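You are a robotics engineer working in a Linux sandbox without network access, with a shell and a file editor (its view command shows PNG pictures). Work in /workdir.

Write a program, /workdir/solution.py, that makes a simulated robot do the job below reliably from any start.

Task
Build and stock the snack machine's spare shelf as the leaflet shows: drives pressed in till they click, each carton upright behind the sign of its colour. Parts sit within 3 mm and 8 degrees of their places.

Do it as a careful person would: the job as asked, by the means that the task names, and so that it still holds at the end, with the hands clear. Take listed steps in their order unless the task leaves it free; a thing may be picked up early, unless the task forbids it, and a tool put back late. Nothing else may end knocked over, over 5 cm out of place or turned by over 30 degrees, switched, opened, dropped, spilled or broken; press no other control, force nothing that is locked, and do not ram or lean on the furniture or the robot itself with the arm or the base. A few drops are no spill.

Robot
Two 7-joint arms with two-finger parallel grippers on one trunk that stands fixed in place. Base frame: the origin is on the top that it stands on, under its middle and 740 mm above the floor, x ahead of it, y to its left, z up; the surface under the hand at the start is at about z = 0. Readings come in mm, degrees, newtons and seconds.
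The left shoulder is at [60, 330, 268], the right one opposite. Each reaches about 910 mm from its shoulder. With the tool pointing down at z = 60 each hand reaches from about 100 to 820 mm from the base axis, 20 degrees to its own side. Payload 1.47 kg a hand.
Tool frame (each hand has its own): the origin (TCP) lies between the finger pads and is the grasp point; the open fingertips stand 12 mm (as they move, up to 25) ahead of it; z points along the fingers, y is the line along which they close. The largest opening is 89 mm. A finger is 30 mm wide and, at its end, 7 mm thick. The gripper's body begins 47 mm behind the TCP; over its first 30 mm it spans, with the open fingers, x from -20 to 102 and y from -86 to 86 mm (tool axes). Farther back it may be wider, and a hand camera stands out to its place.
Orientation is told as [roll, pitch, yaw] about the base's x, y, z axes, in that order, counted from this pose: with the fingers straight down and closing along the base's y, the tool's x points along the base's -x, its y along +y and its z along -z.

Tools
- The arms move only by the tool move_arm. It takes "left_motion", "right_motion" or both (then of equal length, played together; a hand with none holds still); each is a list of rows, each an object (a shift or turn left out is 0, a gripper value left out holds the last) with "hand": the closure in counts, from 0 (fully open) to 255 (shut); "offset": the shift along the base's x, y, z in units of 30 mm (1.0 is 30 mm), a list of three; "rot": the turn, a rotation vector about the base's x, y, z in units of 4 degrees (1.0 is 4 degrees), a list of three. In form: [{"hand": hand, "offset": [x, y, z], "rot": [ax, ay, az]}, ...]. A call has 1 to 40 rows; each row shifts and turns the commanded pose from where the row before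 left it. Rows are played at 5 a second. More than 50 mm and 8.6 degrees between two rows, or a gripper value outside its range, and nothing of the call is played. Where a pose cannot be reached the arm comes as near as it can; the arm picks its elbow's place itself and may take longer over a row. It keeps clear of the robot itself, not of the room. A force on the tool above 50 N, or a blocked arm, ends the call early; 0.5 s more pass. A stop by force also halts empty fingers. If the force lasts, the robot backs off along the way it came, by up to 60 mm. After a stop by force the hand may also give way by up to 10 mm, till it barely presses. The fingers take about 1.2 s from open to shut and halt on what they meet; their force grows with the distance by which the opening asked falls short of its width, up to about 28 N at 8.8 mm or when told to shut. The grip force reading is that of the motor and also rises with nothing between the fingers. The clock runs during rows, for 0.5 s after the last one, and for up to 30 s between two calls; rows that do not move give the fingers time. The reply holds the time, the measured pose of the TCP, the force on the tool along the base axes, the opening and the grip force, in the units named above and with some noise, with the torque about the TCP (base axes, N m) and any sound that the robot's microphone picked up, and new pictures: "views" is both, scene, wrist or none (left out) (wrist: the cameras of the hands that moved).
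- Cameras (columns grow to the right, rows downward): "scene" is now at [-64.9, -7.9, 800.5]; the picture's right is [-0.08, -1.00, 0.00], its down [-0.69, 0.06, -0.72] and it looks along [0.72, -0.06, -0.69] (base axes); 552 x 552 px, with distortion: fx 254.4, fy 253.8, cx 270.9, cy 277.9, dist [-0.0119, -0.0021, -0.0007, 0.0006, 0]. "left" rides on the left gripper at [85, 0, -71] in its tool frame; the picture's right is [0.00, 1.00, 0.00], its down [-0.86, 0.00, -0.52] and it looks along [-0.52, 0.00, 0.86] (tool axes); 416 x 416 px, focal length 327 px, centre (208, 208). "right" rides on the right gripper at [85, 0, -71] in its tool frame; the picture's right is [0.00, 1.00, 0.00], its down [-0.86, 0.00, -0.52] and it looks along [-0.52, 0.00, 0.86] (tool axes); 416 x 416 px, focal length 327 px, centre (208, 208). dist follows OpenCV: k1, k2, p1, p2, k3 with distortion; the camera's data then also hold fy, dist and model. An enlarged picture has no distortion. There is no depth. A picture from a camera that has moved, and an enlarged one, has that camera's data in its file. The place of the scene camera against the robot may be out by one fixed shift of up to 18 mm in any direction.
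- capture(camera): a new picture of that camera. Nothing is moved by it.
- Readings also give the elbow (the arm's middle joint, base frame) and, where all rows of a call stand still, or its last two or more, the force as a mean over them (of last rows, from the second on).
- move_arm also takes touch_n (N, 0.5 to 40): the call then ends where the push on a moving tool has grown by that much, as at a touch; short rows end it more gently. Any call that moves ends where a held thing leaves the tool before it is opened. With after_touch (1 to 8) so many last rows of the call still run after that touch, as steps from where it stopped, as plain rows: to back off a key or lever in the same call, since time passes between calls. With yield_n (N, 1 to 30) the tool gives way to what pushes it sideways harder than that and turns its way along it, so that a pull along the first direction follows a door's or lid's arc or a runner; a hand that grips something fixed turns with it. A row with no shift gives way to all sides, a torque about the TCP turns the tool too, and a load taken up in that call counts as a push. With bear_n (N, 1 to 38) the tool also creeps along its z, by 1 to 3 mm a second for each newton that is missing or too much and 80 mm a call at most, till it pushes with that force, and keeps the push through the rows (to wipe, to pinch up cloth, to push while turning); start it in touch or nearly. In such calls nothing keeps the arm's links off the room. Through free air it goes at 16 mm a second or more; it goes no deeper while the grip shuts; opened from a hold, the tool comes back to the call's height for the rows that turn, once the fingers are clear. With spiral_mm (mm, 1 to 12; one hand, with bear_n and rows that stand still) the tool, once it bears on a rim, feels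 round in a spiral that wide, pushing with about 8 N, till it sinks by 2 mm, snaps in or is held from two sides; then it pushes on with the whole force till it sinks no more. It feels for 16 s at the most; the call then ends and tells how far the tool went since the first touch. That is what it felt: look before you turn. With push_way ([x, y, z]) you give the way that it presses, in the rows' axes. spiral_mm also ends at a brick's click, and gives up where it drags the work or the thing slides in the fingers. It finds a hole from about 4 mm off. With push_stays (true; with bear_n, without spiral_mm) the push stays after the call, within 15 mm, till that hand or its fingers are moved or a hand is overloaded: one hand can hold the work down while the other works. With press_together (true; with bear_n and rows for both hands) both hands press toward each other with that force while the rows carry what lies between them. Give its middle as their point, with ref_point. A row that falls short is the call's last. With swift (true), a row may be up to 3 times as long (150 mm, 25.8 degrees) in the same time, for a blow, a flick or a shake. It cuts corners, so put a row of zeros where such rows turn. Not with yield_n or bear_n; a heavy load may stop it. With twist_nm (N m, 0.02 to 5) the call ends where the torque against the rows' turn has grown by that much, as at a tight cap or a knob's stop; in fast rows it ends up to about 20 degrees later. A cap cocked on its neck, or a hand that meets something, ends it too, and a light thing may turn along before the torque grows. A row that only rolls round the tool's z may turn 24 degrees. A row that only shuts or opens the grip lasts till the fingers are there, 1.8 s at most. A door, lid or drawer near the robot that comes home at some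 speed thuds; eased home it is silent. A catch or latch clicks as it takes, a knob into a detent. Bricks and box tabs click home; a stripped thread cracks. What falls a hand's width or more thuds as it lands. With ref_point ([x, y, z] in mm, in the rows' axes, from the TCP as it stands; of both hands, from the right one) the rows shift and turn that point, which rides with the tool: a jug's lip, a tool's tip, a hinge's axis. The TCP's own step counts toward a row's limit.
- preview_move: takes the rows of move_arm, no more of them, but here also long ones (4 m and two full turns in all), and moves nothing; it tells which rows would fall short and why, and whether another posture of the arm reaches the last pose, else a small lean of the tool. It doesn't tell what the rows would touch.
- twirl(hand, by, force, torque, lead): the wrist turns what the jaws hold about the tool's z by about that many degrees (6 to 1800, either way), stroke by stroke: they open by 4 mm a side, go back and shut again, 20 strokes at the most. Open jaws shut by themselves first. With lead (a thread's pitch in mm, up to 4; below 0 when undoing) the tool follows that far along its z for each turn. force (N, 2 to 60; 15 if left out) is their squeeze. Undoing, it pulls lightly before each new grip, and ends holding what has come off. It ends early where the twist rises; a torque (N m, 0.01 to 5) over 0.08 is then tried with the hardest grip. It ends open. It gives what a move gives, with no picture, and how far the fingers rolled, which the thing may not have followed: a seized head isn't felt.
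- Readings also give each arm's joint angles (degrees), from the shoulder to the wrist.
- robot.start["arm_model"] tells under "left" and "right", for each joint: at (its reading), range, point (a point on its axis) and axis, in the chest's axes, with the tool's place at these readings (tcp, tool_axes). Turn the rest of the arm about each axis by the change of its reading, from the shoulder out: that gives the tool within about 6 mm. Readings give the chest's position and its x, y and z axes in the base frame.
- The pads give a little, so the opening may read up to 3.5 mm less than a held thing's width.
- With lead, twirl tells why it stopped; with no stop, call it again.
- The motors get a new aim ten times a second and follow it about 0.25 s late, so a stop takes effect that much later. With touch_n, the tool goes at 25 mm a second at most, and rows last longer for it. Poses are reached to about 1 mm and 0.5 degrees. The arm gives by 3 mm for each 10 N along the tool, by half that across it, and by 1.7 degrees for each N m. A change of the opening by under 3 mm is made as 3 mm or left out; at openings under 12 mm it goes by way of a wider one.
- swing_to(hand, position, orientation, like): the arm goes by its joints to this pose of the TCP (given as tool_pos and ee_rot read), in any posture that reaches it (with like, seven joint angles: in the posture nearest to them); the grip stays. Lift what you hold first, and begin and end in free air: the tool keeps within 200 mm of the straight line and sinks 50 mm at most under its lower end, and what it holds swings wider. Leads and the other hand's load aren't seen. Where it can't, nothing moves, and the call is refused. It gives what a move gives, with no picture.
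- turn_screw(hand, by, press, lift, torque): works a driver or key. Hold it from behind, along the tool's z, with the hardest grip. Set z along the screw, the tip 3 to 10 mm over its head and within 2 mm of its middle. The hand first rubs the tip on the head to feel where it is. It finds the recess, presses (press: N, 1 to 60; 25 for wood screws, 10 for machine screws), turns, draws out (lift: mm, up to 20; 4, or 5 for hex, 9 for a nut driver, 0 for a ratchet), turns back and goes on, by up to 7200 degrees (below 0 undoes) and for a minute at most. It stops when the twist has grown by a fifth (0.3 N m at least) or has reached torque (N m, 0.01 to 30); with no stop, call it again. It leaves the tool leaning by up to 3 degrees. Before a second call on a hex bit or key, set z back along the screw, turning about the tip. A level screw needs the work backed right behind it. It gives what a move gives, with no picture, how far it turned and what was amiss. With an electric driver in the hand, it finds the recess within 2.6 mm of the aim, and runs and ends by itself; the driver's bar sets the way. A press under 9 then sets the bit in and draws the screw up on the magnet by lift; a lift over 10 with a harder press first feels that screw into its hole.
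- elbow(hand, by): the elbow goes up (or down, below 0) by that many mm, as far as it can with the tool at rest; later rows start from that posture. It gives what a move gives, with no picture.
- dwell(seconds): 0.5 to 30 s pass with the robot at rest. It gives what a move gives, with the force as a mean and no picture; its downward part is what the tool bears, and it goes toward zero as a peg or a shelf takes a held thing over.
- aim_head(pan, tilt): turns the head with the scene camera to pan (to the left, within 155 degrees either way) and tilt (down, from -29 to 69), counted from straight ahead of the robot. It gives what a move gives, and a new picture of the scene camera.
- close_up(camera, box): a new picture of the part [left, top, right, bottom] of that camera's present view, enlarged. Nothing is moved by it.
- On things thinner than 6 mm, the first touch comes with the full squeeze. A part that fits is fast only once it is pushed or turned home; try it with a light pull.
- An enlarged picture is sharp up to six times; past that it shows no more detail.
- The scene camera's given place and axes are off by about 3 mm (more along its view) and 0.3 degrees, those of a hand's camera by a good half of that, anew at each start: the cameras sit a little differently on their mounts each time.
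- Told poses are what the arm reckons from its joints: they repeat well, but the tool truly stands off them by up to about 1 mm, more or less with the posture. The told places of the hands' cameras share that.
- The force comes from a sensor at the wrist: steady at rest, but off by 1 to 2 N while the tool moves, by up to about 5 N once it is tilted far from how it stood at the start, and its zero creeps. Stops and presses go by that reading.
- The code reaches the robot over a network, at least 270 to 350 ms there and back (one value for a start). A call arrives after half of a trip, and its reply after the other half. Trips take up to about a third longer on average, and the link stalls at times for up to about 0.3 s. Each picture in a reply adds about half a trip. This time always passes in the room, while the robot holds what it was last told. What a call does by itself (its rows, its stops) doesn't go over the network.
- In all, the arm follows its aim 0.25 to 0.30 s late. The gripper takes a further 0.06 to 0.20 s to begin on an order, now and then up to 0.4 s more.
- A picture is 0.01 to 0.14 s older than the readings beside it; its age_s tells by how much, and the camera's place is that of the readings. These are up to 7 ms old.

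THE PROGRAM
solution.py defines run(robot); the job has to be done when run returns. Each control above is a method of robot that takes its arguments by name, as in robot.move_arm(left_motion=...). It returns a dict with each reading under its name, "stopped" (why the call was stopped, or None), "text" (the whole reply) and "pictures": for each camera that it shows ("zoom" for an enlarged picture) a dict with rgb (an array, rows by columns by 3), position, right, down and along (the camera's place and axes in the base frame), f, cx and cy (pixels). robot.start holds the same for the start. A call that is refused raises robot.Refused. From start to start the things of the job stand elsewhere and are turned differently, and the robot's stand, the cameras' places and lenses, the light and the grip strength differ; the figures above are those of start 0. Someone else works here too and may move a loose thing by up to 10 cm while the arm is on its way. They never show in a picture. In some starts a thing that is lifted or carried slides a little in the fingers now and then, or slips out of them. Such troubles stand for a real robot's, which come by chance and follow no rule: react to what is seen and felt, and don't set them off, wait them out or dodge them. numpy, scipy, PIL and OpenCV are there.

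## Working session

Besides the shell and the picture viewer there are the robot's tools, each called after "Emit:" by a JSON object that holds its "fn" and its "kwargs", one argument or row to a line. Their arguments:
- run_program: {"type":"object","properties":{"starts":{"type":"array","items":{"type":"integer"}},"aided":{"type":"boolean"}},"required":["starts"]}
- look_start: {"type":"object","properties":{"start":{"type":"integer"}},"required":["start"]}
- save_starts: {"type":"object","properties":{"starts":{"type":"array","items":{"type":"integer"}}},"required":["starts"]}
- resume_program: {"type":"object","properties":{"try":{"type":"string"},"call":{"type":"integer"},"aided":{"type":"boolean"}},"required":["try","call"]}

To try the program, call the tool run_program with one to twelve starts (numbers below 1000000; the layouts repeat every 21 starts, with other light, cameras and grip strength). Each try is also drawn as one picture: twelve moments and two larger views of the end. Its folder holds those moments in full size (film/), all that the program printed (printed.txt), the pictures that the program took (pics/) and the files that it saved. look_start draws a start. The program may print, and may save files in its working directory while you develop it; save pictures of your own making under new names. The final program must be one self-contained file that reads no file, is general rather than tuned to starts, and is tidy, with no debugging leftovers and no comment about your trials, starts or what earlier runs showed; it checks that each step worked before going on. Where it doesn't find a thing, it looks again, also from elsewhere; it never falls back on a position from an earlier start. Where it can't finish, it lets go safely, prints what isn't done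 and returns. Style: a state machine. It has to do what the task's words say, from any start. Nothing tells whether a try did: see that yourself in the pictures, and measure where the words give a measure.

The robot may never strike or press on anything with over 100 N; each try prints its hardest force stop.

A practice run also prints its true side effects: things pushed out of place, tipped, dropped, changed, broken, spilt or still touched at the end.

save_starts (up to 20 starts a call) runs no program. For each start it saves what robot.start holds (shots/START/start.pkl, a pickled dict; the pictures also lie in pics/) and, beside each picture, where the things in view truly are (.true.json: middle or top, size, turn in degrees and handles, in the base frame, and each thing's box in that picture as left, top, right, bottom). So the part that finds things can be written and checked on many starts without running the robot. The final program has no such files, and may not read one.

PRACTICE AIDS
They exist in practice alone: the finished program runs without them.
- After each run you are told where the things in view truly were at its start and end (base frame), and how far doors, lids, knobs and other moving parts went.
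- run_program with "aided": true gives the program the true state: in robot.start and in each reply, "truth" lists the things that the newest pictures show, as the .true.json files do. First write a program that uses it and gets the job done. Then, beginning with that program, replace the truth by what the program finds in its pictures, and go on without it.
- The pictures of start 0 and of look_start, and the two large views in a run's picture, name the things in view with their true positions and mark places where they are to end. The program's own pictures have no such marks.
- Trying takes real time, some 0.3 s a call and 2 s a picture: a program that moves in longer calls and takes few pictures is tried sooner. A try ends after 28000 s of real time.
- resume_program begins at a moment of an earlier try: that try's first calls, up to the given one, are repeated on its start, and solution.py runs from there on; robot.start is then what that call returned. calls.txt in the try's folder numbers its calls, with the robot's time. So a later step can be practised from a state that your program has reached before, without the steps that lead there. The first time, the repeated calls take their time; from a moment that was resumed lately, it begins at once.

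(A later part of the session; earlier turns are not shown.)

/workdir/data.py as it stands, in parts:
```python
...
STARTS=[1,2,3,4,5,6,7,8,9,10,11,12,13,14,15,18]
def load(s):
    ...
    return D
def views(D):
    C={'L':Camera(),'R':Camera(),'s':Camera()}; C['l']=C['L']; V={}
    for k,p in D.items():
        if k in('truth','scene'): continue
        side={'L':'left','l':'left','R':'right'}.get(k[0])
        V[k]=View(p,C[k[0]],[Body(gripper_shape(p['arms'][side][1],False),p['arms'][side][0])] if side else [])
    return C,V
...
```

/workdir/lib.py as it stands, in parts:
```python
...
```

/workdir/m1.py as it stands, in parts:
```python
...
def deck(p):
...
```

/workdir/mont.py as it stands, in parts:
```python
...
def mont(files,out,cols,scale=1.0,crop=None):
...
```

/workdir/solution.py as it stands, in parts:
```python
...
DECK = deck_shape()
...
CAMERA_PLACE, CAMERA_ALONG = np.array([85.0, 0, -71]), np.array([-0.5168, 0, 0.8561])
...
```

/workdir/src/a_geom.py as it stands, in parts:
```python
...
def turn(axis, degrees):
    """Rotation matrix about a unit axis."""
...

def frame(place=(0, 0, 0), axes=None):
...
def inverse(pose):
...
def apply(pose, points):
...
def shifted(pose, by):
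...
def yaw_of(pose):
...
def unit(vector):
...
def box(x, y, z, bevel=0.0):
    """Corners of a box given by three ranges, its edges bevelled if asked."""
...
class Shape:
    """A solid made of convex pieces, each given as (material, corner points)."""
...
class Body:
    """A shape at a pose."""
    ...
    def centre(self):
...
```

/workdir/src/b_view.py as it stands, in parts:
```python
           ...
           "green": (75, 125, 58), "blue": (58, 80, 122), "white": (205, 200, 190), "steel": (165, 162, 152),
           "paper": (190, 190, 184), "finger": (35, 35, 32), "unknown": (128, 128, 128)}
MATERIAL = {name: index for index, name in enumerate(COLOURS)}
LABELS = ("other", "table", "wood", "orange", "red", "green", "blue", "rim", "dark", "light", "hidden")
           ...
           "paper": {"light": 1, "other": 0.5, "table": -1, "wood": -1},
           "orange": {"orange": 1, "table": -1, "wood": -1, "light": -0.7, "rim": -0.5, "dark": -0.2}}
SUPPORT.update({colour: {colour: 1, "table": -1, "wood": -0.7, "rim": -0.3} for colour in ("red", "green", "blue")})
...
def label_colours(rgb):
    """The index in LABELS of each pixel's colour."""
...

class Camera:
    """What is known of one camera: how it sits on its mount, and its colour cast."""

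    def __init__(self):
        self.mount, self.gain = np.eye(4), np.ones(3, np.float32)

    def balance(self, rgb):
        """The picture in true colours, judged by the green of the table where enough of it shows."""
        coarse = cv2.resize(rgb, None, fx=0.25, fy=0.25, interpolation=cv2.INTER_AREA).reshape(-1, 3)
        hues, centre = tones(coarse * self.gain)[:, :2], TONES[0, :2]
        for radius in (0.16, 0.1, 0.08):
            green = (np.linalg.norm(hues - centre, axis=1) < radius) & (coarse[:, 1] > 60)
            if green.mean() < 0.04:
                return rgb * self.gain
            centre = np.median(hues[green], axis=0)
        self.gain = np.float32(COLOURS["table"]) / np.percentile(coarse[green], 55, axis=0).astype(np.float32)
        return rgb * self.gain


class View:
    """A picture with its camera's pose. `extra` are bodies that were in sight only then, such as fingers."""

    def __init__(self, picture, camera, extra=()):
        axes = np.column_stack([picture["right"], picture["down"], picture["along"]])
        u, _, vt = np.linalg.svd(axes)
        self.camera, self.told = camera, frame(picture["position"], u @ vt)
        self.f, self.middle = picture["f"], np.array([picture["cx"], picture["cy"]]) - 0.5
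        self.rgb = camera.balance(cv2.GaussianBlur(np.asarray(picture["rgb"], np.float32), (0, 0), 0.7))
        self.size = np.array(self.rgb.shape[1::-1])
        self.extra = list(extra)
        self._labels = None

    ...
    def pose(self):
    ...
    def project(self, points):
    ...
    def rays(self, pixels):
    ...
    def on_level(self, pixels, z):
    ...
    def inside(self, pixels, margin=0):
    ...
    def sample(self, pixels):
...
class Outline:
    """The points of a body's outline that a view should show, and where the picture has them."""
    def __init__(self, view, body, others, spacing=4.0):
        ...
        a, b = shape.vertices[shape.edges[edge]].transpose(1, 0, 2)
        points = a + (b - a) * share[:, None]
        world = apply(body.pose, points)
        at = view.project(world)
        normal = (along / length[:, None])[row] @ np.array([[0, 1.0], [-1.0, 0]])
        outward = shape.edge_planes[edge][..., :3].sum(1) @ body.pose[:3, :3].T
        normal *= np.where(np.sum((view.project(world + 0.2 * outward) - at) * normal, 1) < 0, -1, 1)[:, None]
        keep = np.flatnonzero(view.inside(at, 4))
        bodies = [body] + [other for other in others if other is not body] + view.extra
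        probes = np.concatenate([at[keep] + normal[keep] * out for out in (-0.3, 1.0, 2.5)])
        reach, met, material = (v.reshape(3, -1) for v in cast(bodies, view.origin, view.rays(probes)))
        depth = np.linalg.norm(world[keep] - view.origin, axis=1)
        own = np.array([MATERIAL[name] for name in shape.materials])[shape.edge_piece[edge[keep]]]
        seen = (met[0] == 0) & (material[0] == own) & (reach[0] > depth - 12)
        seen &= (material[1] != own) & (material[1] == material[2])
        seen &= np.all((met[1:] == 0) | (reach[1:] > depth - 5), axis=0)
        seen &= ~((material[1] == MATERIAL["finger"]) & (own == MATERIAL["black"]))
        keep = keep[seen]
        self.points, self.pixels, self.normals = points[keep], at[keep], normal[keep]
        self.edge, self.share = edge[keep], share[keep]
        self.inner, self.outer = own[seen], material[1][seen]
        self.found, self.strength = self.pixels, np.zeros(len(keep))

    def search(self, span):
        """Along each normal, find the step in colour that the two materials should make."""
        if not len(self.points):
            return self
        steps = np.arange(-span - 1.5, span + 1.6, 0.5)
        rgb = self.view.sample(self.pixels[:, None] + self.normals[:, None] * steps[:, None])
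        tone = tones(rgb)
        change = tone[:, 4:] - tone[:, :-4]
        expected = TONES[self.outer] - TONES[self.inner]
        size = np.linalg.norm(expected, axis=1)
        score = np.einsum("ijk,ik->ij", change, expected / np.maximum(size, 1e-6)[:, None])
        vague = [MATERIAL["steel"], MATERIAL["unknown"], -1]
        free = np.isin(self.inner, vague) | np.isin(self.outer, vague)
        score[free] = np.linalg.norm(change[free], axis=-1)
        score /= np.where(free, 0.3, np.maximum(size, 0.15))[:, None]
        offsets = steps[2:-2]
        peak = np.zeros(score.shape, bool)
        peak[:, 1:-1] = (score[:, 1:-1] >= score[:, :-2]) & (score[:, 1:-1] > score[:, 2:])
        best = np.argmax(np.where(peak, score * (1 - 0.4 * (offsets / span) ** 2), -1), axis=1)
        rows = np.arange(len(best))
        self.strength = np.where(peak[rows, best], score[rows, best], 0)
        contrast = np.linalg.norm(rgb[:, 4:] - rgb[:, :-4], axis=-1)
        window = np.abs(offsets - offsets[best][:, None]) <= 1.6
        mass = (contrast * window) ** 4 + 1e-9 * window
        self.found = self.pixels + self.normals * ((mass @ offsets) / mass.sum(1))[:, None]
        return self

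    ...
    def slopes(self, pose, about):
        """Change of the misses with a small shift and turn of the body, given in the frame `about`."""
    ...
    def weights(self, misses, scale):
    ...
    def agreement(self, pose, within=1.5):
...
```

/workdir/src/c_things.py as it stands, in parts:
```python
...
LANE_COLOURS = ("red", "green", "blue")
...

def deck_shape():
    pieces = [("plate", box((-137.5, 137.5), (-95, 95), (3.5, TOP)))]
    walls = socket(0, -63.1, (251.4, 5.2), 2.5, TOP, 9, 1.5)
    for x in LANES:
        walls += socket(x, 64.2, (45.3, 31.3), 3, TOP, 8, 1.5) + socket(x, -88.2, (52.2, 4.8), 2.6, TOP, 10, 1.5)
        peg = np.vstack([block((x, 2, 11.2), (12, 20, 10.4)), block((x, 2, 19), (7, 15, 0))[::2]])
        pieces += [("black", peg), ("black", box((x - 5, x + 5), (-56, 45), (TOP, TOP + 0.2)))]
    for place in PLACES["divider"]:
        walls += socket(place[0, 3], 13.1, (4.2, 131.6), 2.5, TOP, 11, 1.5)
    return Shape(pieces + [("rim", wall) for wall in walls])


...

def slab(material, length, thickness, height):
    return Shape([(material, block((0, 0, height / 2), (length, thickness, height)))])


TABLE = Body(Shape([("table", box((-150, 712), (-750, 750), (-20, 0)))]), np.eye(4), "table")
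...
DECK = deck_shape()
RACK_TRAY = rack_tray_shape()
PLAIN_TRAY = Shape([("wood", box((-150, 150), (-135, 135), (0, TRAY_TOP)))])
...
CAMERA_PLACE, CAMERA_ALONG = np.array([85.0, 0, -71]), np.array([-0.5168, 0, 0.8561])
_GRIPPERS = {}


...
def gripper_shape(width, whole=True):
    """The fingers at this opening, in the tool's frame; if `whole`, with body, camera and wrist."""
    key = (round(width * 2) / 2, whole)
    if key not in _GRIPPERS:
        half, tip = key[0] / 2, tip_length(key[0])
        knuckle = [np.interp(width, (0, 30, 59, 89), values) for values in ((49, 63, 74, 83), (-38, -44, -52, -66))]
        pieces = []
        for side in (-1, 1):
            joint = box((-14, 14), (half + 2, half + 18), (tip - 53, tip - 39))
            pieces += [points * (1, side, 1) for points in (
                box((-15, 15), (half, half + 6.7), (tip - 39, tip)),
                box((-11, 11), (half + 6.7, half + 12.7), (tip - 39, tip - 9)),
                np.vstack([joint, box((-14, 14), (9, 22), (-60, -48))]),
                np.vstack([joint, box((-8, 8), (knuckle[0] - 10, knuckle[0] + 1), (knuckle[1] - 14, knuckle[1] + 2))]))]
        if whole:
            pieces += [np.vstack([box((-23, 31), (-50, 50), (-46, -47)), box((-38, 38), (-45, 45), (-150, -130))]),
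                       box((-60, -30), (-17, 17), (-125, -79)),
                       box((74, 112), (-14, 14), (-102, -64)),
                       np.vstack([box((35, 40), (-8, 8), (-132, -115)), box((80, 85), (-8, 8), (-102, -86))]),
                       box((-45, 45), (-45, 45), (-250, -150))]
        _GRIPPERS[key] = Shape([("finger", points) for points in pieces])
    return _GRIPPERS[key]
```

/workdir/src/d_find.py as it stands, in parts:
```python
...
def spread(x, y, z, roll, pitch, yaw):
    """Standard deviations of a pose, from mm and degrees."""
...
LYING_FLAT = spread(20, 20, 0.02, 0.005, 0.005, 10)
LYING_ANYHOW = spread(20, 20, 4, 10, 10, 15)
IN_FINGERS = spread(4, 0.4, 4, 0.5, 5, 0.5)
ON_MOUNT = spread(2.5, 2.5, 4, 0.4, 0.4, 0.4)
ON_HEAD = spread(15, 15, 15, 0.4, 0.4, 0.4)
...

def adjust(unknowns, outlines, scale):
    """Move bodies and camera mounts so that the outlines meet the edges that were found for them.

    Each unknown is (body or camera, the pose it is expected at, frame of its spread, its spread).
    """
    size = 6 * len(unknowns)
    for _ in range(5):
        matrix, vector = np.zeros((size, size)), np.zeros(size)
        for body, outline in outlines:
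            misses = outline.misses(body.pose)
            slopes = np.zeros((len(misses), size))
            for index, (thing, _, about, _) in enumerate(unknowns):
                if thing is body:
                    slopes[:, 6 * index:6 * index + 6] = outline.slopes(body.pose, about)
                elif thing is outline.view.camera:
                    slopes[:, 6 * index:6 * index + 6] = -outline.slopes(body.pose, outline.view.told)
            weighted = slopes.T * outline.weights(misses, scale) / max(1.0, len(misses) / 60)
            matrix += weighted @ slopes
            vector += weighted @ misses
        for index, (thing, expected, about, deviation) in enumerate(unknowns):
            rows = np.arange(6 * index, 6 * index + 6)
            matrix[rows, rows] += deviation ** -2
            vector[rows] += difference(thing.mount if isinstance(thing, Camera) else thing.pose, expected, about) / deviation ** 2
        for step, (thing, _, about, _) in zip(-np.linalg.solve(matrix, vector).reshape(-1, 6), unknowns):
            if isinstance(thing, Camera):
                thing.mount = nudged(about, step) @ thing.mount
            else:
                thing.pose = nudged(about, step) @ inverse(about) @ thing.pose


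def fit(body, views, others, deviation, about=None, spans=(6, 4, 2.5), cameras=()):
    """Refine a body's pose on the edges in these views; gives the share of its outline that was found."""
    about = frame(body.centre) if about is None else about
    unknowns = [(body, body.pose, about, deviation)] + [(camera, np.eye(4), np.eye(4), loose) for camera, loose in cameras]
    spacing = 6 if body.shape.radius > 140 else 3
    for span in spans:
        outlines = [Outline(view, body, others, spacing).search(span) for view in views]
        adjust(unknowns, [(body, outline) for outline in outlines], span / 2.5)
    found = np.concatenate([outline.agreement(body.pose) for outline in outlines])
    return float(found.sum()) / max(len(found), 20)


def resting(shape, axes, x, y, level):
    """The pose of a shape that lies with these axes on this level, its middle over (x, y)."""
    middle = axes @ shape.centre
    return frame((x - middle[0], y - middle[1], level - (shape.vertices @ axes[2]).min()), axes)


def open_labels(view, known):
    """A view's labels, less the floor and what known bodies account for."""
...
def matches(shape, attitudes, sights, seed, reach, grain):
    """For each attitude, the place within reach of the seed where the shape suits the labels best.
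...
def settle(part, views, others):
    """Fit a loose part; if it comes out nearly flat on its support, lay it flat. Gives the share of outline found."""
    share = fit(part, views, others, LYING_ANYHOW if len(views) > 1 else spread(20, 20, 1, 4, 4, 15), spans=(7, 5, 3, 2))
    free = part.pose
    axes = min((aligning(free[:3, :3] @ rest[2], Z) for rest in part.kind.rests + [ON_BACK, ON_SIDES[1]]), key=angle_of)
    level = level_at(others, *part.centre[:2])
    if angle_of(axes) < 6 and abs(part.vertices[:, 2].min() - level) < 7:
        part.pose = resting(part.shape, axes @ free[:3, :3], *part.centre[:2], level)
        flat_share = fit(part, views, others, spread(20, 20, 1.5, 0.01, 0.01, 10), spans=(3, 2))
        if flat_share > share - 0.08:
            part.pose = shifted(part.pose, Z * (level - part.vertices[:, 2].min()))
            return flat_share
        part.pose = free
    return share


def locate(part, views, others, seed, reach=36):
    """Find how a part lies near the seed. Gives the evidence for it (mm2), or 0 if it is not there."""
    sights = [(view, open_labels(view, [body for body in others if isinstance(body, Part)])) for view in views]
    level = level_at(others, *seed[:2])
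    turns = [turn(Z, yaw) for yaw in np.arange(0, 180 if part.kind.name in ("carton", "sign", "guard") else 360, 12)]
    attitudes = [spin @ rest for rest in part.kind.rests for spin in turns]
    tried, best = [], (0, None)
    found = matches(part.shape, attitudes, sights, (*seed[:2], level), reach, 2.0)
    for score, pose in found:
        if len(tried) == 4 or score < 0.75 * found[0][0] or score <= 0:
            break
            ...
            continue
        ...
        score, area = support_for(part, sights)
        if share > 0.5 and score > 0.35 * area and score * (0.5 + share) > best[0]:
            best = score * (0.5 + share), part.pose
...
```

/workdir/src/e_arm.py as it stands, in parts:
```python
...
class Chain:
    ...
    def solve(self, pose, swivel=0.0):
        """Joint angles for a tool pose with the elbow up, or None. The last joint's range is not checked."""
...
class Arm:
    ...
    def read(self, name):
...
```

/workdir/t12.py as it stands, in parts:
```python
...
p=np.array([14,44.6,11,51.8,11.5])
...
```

```bash
cd /workdir && python - <<'E'
s=open('src/b_view.py').read()
s=s.replace('''    def __init__(self, picture, camera, extra=()):
        axes = np.column_stack([picture["right"], picture["down"], picture["along"]])
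        u, _, vt = np.linalg.svd(axes)
        self.camera, self.told = camera, frame(picture["position"], u @ vt)
''','''    def __init__(self, picture, camera, told, extra=()):
        self.camera, self.told = camera, told
''')
s=s.replace('class Camera:','''def told_pose(picture):
    u, _, vt = np.linalg.svd(np.column_stack([picture["right"], picture["down"], picture["along"]]))
    return frame(picture["position"], u @ vt)


class Camera:''')
open('src/b_view.py','w').write(s)
s=open('data.py').read()
s=s.replace("V[k]=View(p,C[k[0]],","V[k]=View(p,C[k[0]],p['arms'][side][0]@NOM if side else told_pose(p),")
s=s.replace("def views(D)","NOM=frame((85,0,-70.5),np.column_stack([Y,np.cross(CAMERA_ALONG,Y),CAMERA_ALONG]))\ndef views(D)")
open('data.py','w').write(s)
E
python t6.py | cut -c1-150 | tail -8;  python t12.py | head -6
```

```text
9 0.61 0.74 coarse [3. 9.] fine [-0.5 -0.2] -0.6 R-L [-0.59  0.2 ] agree 0.92 0.94 [-0.4 -0.4  0.6  0.1  0.  -0.1] [-0.4  0.7 -0.8  0.  -0.   0.1] t 0
10 0.71 0.71 coarse [ 6. -5.] fine [0.4 0.2] -0.2 R-L [0.95 0.81] agree 0.96 0.94 [-0.6 -0.3  1.6  0.1 -0.1  0.2] [-1.2 -0.3  2.4 -0.1 -0.2  0. ] t 0.
11 0.68 0.69 coarse [ 12. -11.] fine [-0.2  1. ] -0.1 R-L [-2.03  1.25] agree 0.94 0.91 [ 0.1  0.4 -1.8 -0.1  0.2 -0.1] [ 1.3 -1.6 -3.8 -0.  -0.   0.2
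12 0.74 0.74 coarse [  0. -13.] fine [0.5 0.3] -0.3 R-L [ 0.53 -0.35] agree 0.94 0.94 [ 0.4  0.1 -0.5  0.   0.1  0.1] [-1.  -0.9  0.2  0.1 -0.1  0.1] 
13 0.69 0.70 coarse [ 1. -1.] fine [-0.1 -0.5] -0.5 R-L [ 0.3  -0.21] agree 0.96 0.91 [-2.1 -2.1 -3.  -0.1 -0.1  0.1] [ 0.1 -1.3  2.6  0.  -0.1 -0.1] 
14 0.70 0.70 coarse [11.  9.] fine [-0.4 -0.4] -0.5 R-L [1.38 0.82] agree 0.95 0.86 [ 0.9 -0.5 -2.4  0.1  0.   0.2] [-0.3  0.9  1.  -0.1  0.1 -0. ] t 
15 0.67 0.70 coarse [11. -3.] fine [0.  0.3] 0.5 R-L [-0.99  0.32] agree 0.91 0.91 [ 0.3 -0.9 -0.4  0.   0.1 -0.1] [0.4 0.4 1.4 0.1 0.2 0. ] t 0.5 1.1
18 0.63 0.74 coarse [14.  1.] fine [-0.   0.7] 0.4 R-L [-0.4  -1.13] agree 0.95 0.93 [ 0.4  0.2 -1.7  0.1  0.  -0. ] [-0.6 -0.2  1.6  0.  -0.   0.1] t
[[88.9, 88.9, 88.9], [88.9, 88.9, 88.9], [88.8, 88.8, 88.8], [88.8, 88.8, 88.8]]
[13.78 44.36 10.72 52.38 11.43] res 0.8494099722117293 mounts [-0.15 -0.2  -0.15  0.04 -0.01  0.02] [0.91 0.99 1.98 0.13 0.12 0.18]
[13.82 44.37 10.75 52.4  11.39] res 0.7016752398414321 mounts [-0.18 -0.24 -0.12  0.03 -0.01  0.03] [0.92 0.95 1.98 0.13 0.12 0.17]
[13.72 44.31 10.68 52.4  11.41] res 0.13119521339848864 mounts [-0.27 -0.71 -0.08 -0.05  0.01 -0.05] [0.88 0.99 2.01 0.12 0.1  0.09]
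[13.71 44.34 10.78 52.45 11.55] res 0.11736886995891 mounts [-0.27 -0.72 -0.06 -0.05  0.01 -0.05] [0.89 1.   2.   0.12 0.11 0.09]
change [-0.09 -0.48  0.06 -0.08  0.02 -0.07] [0.57 0.63 0.33 0.11 0.11 0.17]
```

```bash
cd /workdir && python - <<'E'
from data import *
D=load(15); C,V=views(D)
mont([cv2.resize(np.array(D[k]['rgb'])[:,:,::-1],(832,832),interpolation=cv2.INTER_CUBIC) for k in ('s2','leaf')],'v/a.png',2)
E
```

```text
(no output)
```

View /workdir/v/a.png

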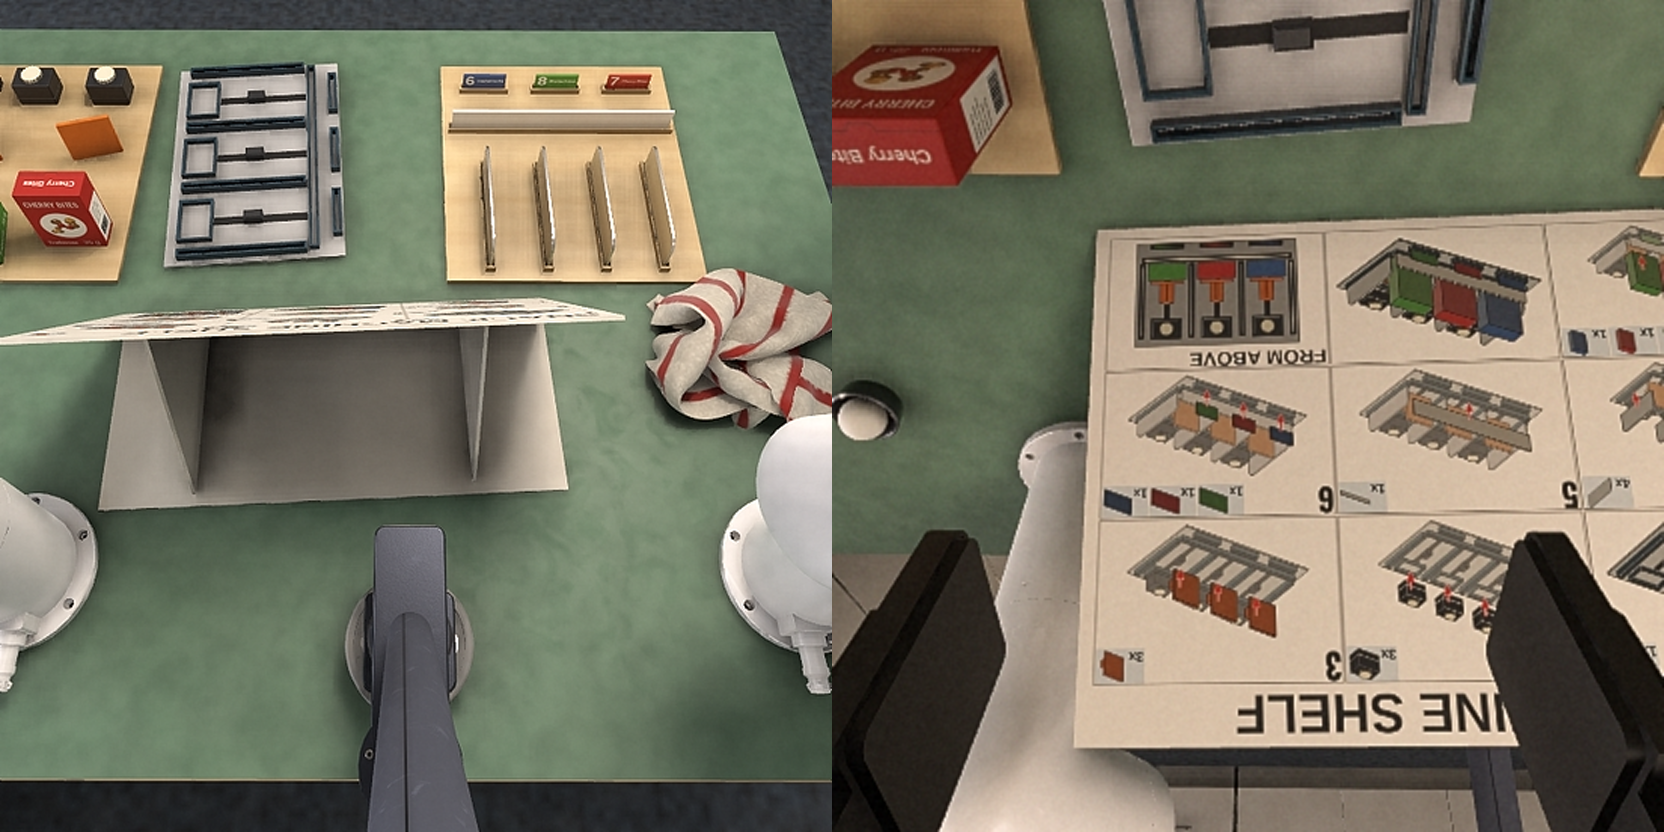

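```bash
cd /workdir && cat > t14.py <<'E'
from data import *
np.set_printoptions(suppress=True,precision=1,linewidth=170)
cal=pickle.load(open('cal.pkl','rb')); s=15
D=load(s); C,V=views(D); C['L'].mount=cal[s][0]['L']; deck=Body(DECK,cal[s][1].copy())
S=[V[k] for k in ('s0','s1','s2')]
m=matches(DECK,[deck.pose[:3,:3]],[(V['s2'],open_labels(V['s2'],[]))],(*deck.pose[:2,3],3.5),40,1.5)
C['s'].mount=inverse(S[0].told)@shifted(S[0].told,deck.pose[:3,3]-m[0][1][:3,3])
print(fit(deck,S,[TABLE],spread(.01,.01,.01,.001,.001,.001),cameras=[(C['s'],ON_HEAD)],spans=(4,3,2)),C['s'].mount[:3,3])
v=V['s2']; P=lambda p:(np.array(p)+.5)*552/832-.5
b0,b1,f1=[v.on_level(P(p),3) for p in ((99,510),(567,489),(543,298))]
w=V['leaf']; f0=w.on_level((np.array((265,229))+.5)/2-.5,3)
print(b0,b1,f0,f1,np.linalg.norm(b0-b1),np.linalg.norm(f0-f1))
u=unit(f0-f1)
for vv,px,f in ((w,(np.array((242,747))+.5)/2-.5,f0),(v,P((625,319)),f1)):
    r=vv.rays(px); t=vv.origin+r*((f-vv.origin)@u)/(r@u); print(t,t-f,np.linalg.norm(t-f))
E
python t14.py
```

```text
0.9799043062200957 [-3.8  5.9  7.4]
[108.4 274.1   3. ] [ 128.5 -144.2    3. ] [301.7 283.8   3. ] [ 322.2 -139.3    3. ] 418.7432307205813 423.5926824987118
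[153.8 276.6 265.1] [-148.    -7.2  262.1] 301.09272182633765
[ 173.7 -146.5  255.3] [-148.5   -7.2  252.3] 292.8691813177242
```

```bash
cd /workdir && python - <<'E'
s=open('src/c_things.py').read()
s=s.replace('''def slab(material''','''def leaflet_shape():
    board = apply(BOARD, box((-210, 210), (0, 297), (-3, 0)))
    ribs = [[(x, y + side, z) for side in (-2, 2) for x, z in ((-10, 3), (-180, 3), (-120, 195))] for y in (-128, 128)]
    return Shape([("stand", box((-195, -4), (-210, 210), (0, 3))), ("stand", ribs[0]), ("stand", ribs[1]), ("paper", board)])


def slab(material''')
s=s.replace('''def deck_shape''','''# The leaflet's sheet in the frame of its stand: x to the reader's right, y up the sheet.
BOARD = frame((0, 0, 4), np.column_stack([Y, turn(Y, -30) @ Z, turn(Y, -30) @ X]))
PLAN_PANEL = ((75, 205), (10, 90))  # the part of the sheet that shows the finished shelf from above


def deck_shape''',1)
s=s.replace('RACK_TRAY = ','LEAFLET = leaflet_shape()\nRACK_TRAY = ')
s=s.replace('''box((-15, 15), (half, half + 6.7), (tip - 39, tip)),
                box((-11, 11), (half + 6.7, half + 12.7), (tip - 39, tip - 9)),''','''box((-15, 15), (half, half + 8), (tip - 39, tip)),
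                box((-11, 11), (half + 8, half + 13), (tip - 39, tip - 11)),''')
s=s.replace('''_GRIPPERS = {}
''','''FINGERTIPS = Shape([("finger", points * (1, side, 1)) for side in (-1, 1) for points in (
    box((-13.75, 14), (44.35, 47), (-20, 10.75)), box((-14, 15), (46.4, 52.4), (-20, 11.45)))])  # fully open
_GRIPPERS = {}
''')
open('src/c_things.py','w').write(s)
s=open('src/b_view.py').read()
s=s.replace('"paper": (190, 190, 184),','"paper": (190, 190, 184), "stand": (140, 138, 132),')
s=s.replace('''           "orange": {"orange"''','''           "stand": {"light": 1, "other": 1, "dark": 1, "table": -1, "wood": -1},
           "orange": {"orange"''')
s=s.replace('vague = [MATERIAL["steel"], MATERIAL["unknown"], -1]','vague = [MATERIAL["steel"], MATERIAL["stand"], MATERIAL["unknown"], -1]')
s=s.replace('bodies = [body] + [other for other in others if other is not body] + view.extra','bodies = [body] + [other for other in others + (view.extra if body.shape is not FINGERTIPS else []) if other is not body]')
s=s.replace('''        keep = keep[seen]
''','''        if body.shape is FINGERTIPS:
            seen &= points[keep, 2] > -2
        keep = keep[seen]
''')
open('src/b_view.py','w').write(s)
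s=open('src/d_find.py').read()
s=s.replace('def adjust(unknowns, outlines, scale):','def adjust(unknowns, outlines, scale, slack=0.0):')
s=s.replace('''its spread).
    """''','''its spread).
    With slack, each picture may be off as a whole by about that many pixels.
    """''')
s=s.replace('''            weighted = slopes.T * outline.weights(misses, scale) / max(1.0, len(misses) / 60)
''','''            weights = outline.weights(misses, scale) / max(1.0, len(misses) / 60)
            weighted = slopes.T * weights
            if slack:
                shifts = outline.normals.T * weights
                weighted -= weighted @ outline.normals @ np.linalg.solve(shifts @ outline.normals + np.eye(2) / slack ** 2, shifts)
''')
s=s.replace('''spans=(6, 4, 2.5), cameras=()):''','''spans=(6, 4, 2.5), slack=0.0):''')
s=s.replace(''' + [(camera, np.eye(4), np.eye(4), loose) for camera, loose in cameras]''','')
s=s.replace('for outline in outlines], span / 2.5)','for outline in outlines], span / 2.5, slack)')
s=s.replace('''def resting(''','''def calibrate(camera, deviation, views, deck, deck_deviation, others, tools=()):
    """Fit a camera's mount and the deck together; for a hand camera, its open fingertips help."""
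    unknowns = [(deck, deck.pose, frame(deck.centre), deck_deviation), (camera, camera.mount, np.eye(4), deviation)]
    fingers = [(Body(FINGERTIPS, tool), view) for tool, view in zip(tools, views)]
    for span, finger_span in ((6, 0), (4, 0), (3, 7), (2.5, 4), (2, 2)):
        outlines = [(deck, Outline(view, deck, others, 6).search(span)) for view in views]
        outlines += [(body, Outline(view, body, [], 3).search(finger_span)) for body, view in fingers if finger_span]
        adjust(unknowns, outlines, max(span, finger_span) / 2.5)
    return float(np.concatenate([outline.agreement(body.pose) for body, outline in outlines]).mean())


def spins(first, last, step):
    return [turn(Z, yaw) for yaw in np.arange(first, last, step)]


def resting(''')
s=s.replace('''    share = fit(part, views, others, LYING_ANYHOW if len(views) > 1 else spread(20, 20, 1, 4, 4, 15), spans=(7, 5, 3, 2))''','''    share = fit(part, views, others, LYING_ANYHOW, spans=(7, 5, 3, 2), slack=1.0)''')
s=s.replace('LYING_ANYHOW = spread(20, 20, 4, 10, 10, 15)','LYING_ANYHOW = spread(20, 20, 3, 10, 10, 15)')
s=s.replace('''    turns = [turn(Z, yaw) for yaw in np.arange(0, 180 if part.kind.name in ("carton", "sign", "guard") else 360, 12)]
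    attitudes = [spin @ rest for rest in part.kind.rests for spin in turns]''','''    attitudes = [spin @ rest for rest in part.kind.rests for spin in spins(0, 360, 12)]''')
s=s.replace('''        if share > 0.5 and score''','''        part.note = (round(share, 2), round(score / max(area, 1), 2)) if score * (0.5 + share) > best[0] else part.note
        if share > 0.5 and score''').replace("    tried, best = [], (0, None)\n","    tried, best = [], (0, None); part.note=None\n")
s+='''

def read_lanes(view, leaflet):
    """The colours of the lanes from left to right, as the leaflet's plan shows them, or None."""
    across, up = np.meshgrid(*[np.arange(*limits) for limits in PLAN_PANEL])
    pixels = view.project(apply(leaflet.pose @ BOARD, np.stack([across, up, 0 * up], -1)))
    labels = np.where(view.inside(pixels), label_colours(view.sample(pixels)), 0)
    masks = {colour: labels == LABELS.index(colour) for colour in LANE_COLOURS}
    if min(mask.sum() for mask in masks.values()) < 60:
        return None
    middles = {colour: np.median(across[mask]) for colour, mask in masks.items()}
    return sorted(middles, key=middles.get) if np.diff(sorted(middles.values())).min() > 15 else None
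'''
open('src/d_find.py','w').write(s)
E
cat > t6.py <<'E'
from data import *
import time,sys
def survey(s):
    D=load(s); C,V=views(D); t0=time.time()
    S=[(V[k],open_labels(V[k],[])) for k in ('s0','s1','s2')]
    deck=Body(DECK,matches(DECK,spins(0,360,4),S[:2],(500,0,3.5),(170,330),4)[0][1],'deck'); seen=deck.pose
    deck.pose=matches(DECK,spins(yaw_of(deck.pose)-6,yaw_of(deck.pose)+7,1.5),[(V['L1'],open_labels(V['L1'],[]))],(*deck.pose[:2,3],3.5),40,2)[0][1]
    a=[calibrate(C[c],ON_MOUNT,[V[c+k] for k in '012'],deck,LYING_FLAT,[TABLE],[V[c+k].extra[0].pose for k in '012']) for c in 'RL']
    C['s'].mount=inverse(S[0][0].told)@shifted(S[0][0].told,deck.pose[:3,3]-seen[:3,3])
    a.append(calibrate(C['s'],ON_HEAD,[v for v,_ in S],deck,spread(*[.01]*6),[TABLE]))
    S=[(V[k],open_labels(V[k],[deck])) for k in ('s0','s1','s2')]
    trays=[]
    for sh,y,ks in ((PLAIN_TRAY,330,['LA','LB']),(RACK_TRAY,-300,['RA'])):
        t=Body(sh,matches(PLAIN_TRAY,spins(-20,21,2),S[:2],(490,y,0),(120,220),4)[0][1],'tray'); p=t.pose
        a.append(fit(t,[V[k] for k in ks],[TABLE,deck],LYING_FLAT,spans=(8,4,2))); trays.append(t); a.append(np.linalg.norm(t.pose[:3,3]-p[:3,3]))
    lf=Body(LEAFLET,resting(LEAFLET,np.eye(3),200,0,0),'leaflet')
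    for reach in (150,30): lf.pose=matches(LEAFLET,spins(-24,25,3),S[2:],(*lf.centre[:2],0),reach,5)[0][1]
    p=lf.pose; a.append(fit(lf,[V['s2']],[TABLE],LYING_FLAT,spans=(10,6,3))); a.append(np.linalg.norm(lf.pose[:3,3]-p[:3,3]))
    p=lf.pose; a.append(fit(lf,[V['leaf']],[TABLE],LYING_FLAT,spans=(6,3))); a.append(np.linalg.norm(lf.pose[:3,3]-p[:3,3]))
    print(s,np.round(a,2),lf.pose[:2,3].round(),round(yaw_of(lf.pose)),read_lanes(V['leaf'],lf),[(t.pose[:2,3].round(1)) for t in trays],'t %.1f'%(time.time()-t0))
    return {k:C[k].mount for k in 'LRs'},deck.pose,[t.pose for t in trays],lf.pose
if __name__=='__main__':
    np.set_printoptions(suppress=True,linewidth=200)
    pickle.dump({s:survey(s) for s in STARTS},open('cal.pkl','wb'))
E
python t6.py
```

```text
1 [0.96 0.91 0.97 0.81 3.07 0.99 1.32 0.95 4.8  0.65 0.71] [272.  30.] 5 ['blue', 'red', 'green'] [array([489.4, 335. ]), array([ 490. , -274.7])] t 2.3
2 [0.93 0.97 0.94 0.85 1.32 0.99 1.9  0.89 3.2  0.67 0.74] [278. -43.] -3 ['blue', 'red', 'green'] [array([491.3, 234.4]), array([ 490.1, -374.1])] t 2.2
3 [0.88 0.94 0.87 0.85 3.5  0.97 1.03 0.95 2.06 0.69 0.76] [270.  35.] 0 ['blue', 'red', 'green'] [array([489.9, 234.5]), array([ 489.1, -375.5])] t 2.0
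4 [0.94 0.91 0.98 0.82 3.6  0.98 3.04 0.96 3.96 0.69 1.41] [271.  42.] 3 ['blue', 'red', 'green'] [array([490.8, 234.5]), array([ 492.9, -375. ])] t 2.2
5 [0.93 0.95 0.89 0.84 3.14 0.99 4.73 0.75 1.83 0.69 1.16] [281.  19.] 9 ['blue', 'red', 'green'] [array([489.7, 234.9]), array([ 490.4, -374.1])] t 2.0
6 [0.94 0.94 0.97 0.79 2.15 0.93 1.62 0.83 2.9  0.68 0.19] [290. -11.] 1 ['blue', 'red', 'green'] [array([480.1, 321.9]), array([ 488.7, -275. ])] t 2.0
7 [0.9  0.91 0.93 0.85 1.28 0.99 3.71 0.76 3.08 0.64 0.54] [319.  10.] -1 ['blue', 'red', 'green'] [array([490.3, 335.2]), array([ 489.2, -274.1])] t 2.1
8 [0.92 0.93 0.98 0.76 1.54 0.99 5.87 0.93 4.72 0.62 0.35] [274. -30.] 0 ['blue', 'red', 'green'] [array([489.8, 284.5]), array([ 489.4, -323.2])] t 2.0
9 [0.95 0.93 0.98 0.78 3.45 0.99 1.06 0.86 5.25 0.69 2.66] [257. -27.] 1 ['blue', 'red', 'green'] [array([490.4, 234.6]), array([ 489.6, -375. ])] t 2.1
10 [0.95 0.97 0.95 0.84 0.49 0.99 1.4  0.94 3.76 0.67 0.77] [291.  19.] -5 ['blue', 'red', 'green'] [array([489.6, 334.3]), array([ 490.7, -274.8])] t 2.1
11 [0.92 0.95 0.97 0.84 1.76 0.99 5.25 0.86 1.83 0.61 1.56] [289. -11.] -1 ['blue', 'red', 'green'] [array([491.5, 285.1]), array([ 491.1, -322.9])] t 2.0
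12 [0.95 0.95 0.95 0.87 2.68 0.99 1.06 0.99 3.38 0.65 1.25] [298.  -2.] -6 ['blue', 'red', 'green'] [array([489.5, 335.4]), array([ 489.5, -275.1])] t 2.1
13 [0.92 0.97 0.96 0.8  3.61 0.98 1.06 0.91 1.41 0.66 1.19] [288. -13.] -6 ['blue', 'red', 'green'] [array([489.9, 234.4]), array([ 489.3, -375.2])] t 2.0
14 [0.87 0.95 0.91 0.78 4.48 0.98 5.13 0.74 2.89 0.66 1.95] [316. -53.] 1 ['blue', 'red', 'green'] [array([489.4, 233.6]), array([ 491.1, -376.1])] t 2.0
15 [0.91 0.9  0.98 0.59 2.82 0.99 1.84 0.9  0.74 0.71 1.74] [311.  75.] 2 ['blue', 'red', 'green'] [array([490.1, 435.2]), array([ 490.1, -174.2])] t 1.9
18 [0.94 0.95 0.98 0.76 4.15 0.99 1.34 0.96 4.57 0.67 0.77] [273.  -9.] 0 ['blue', 'red', 'green'] [array([484.1, 206.3]), array([ 489.3, -374.9])] t 2.0
```

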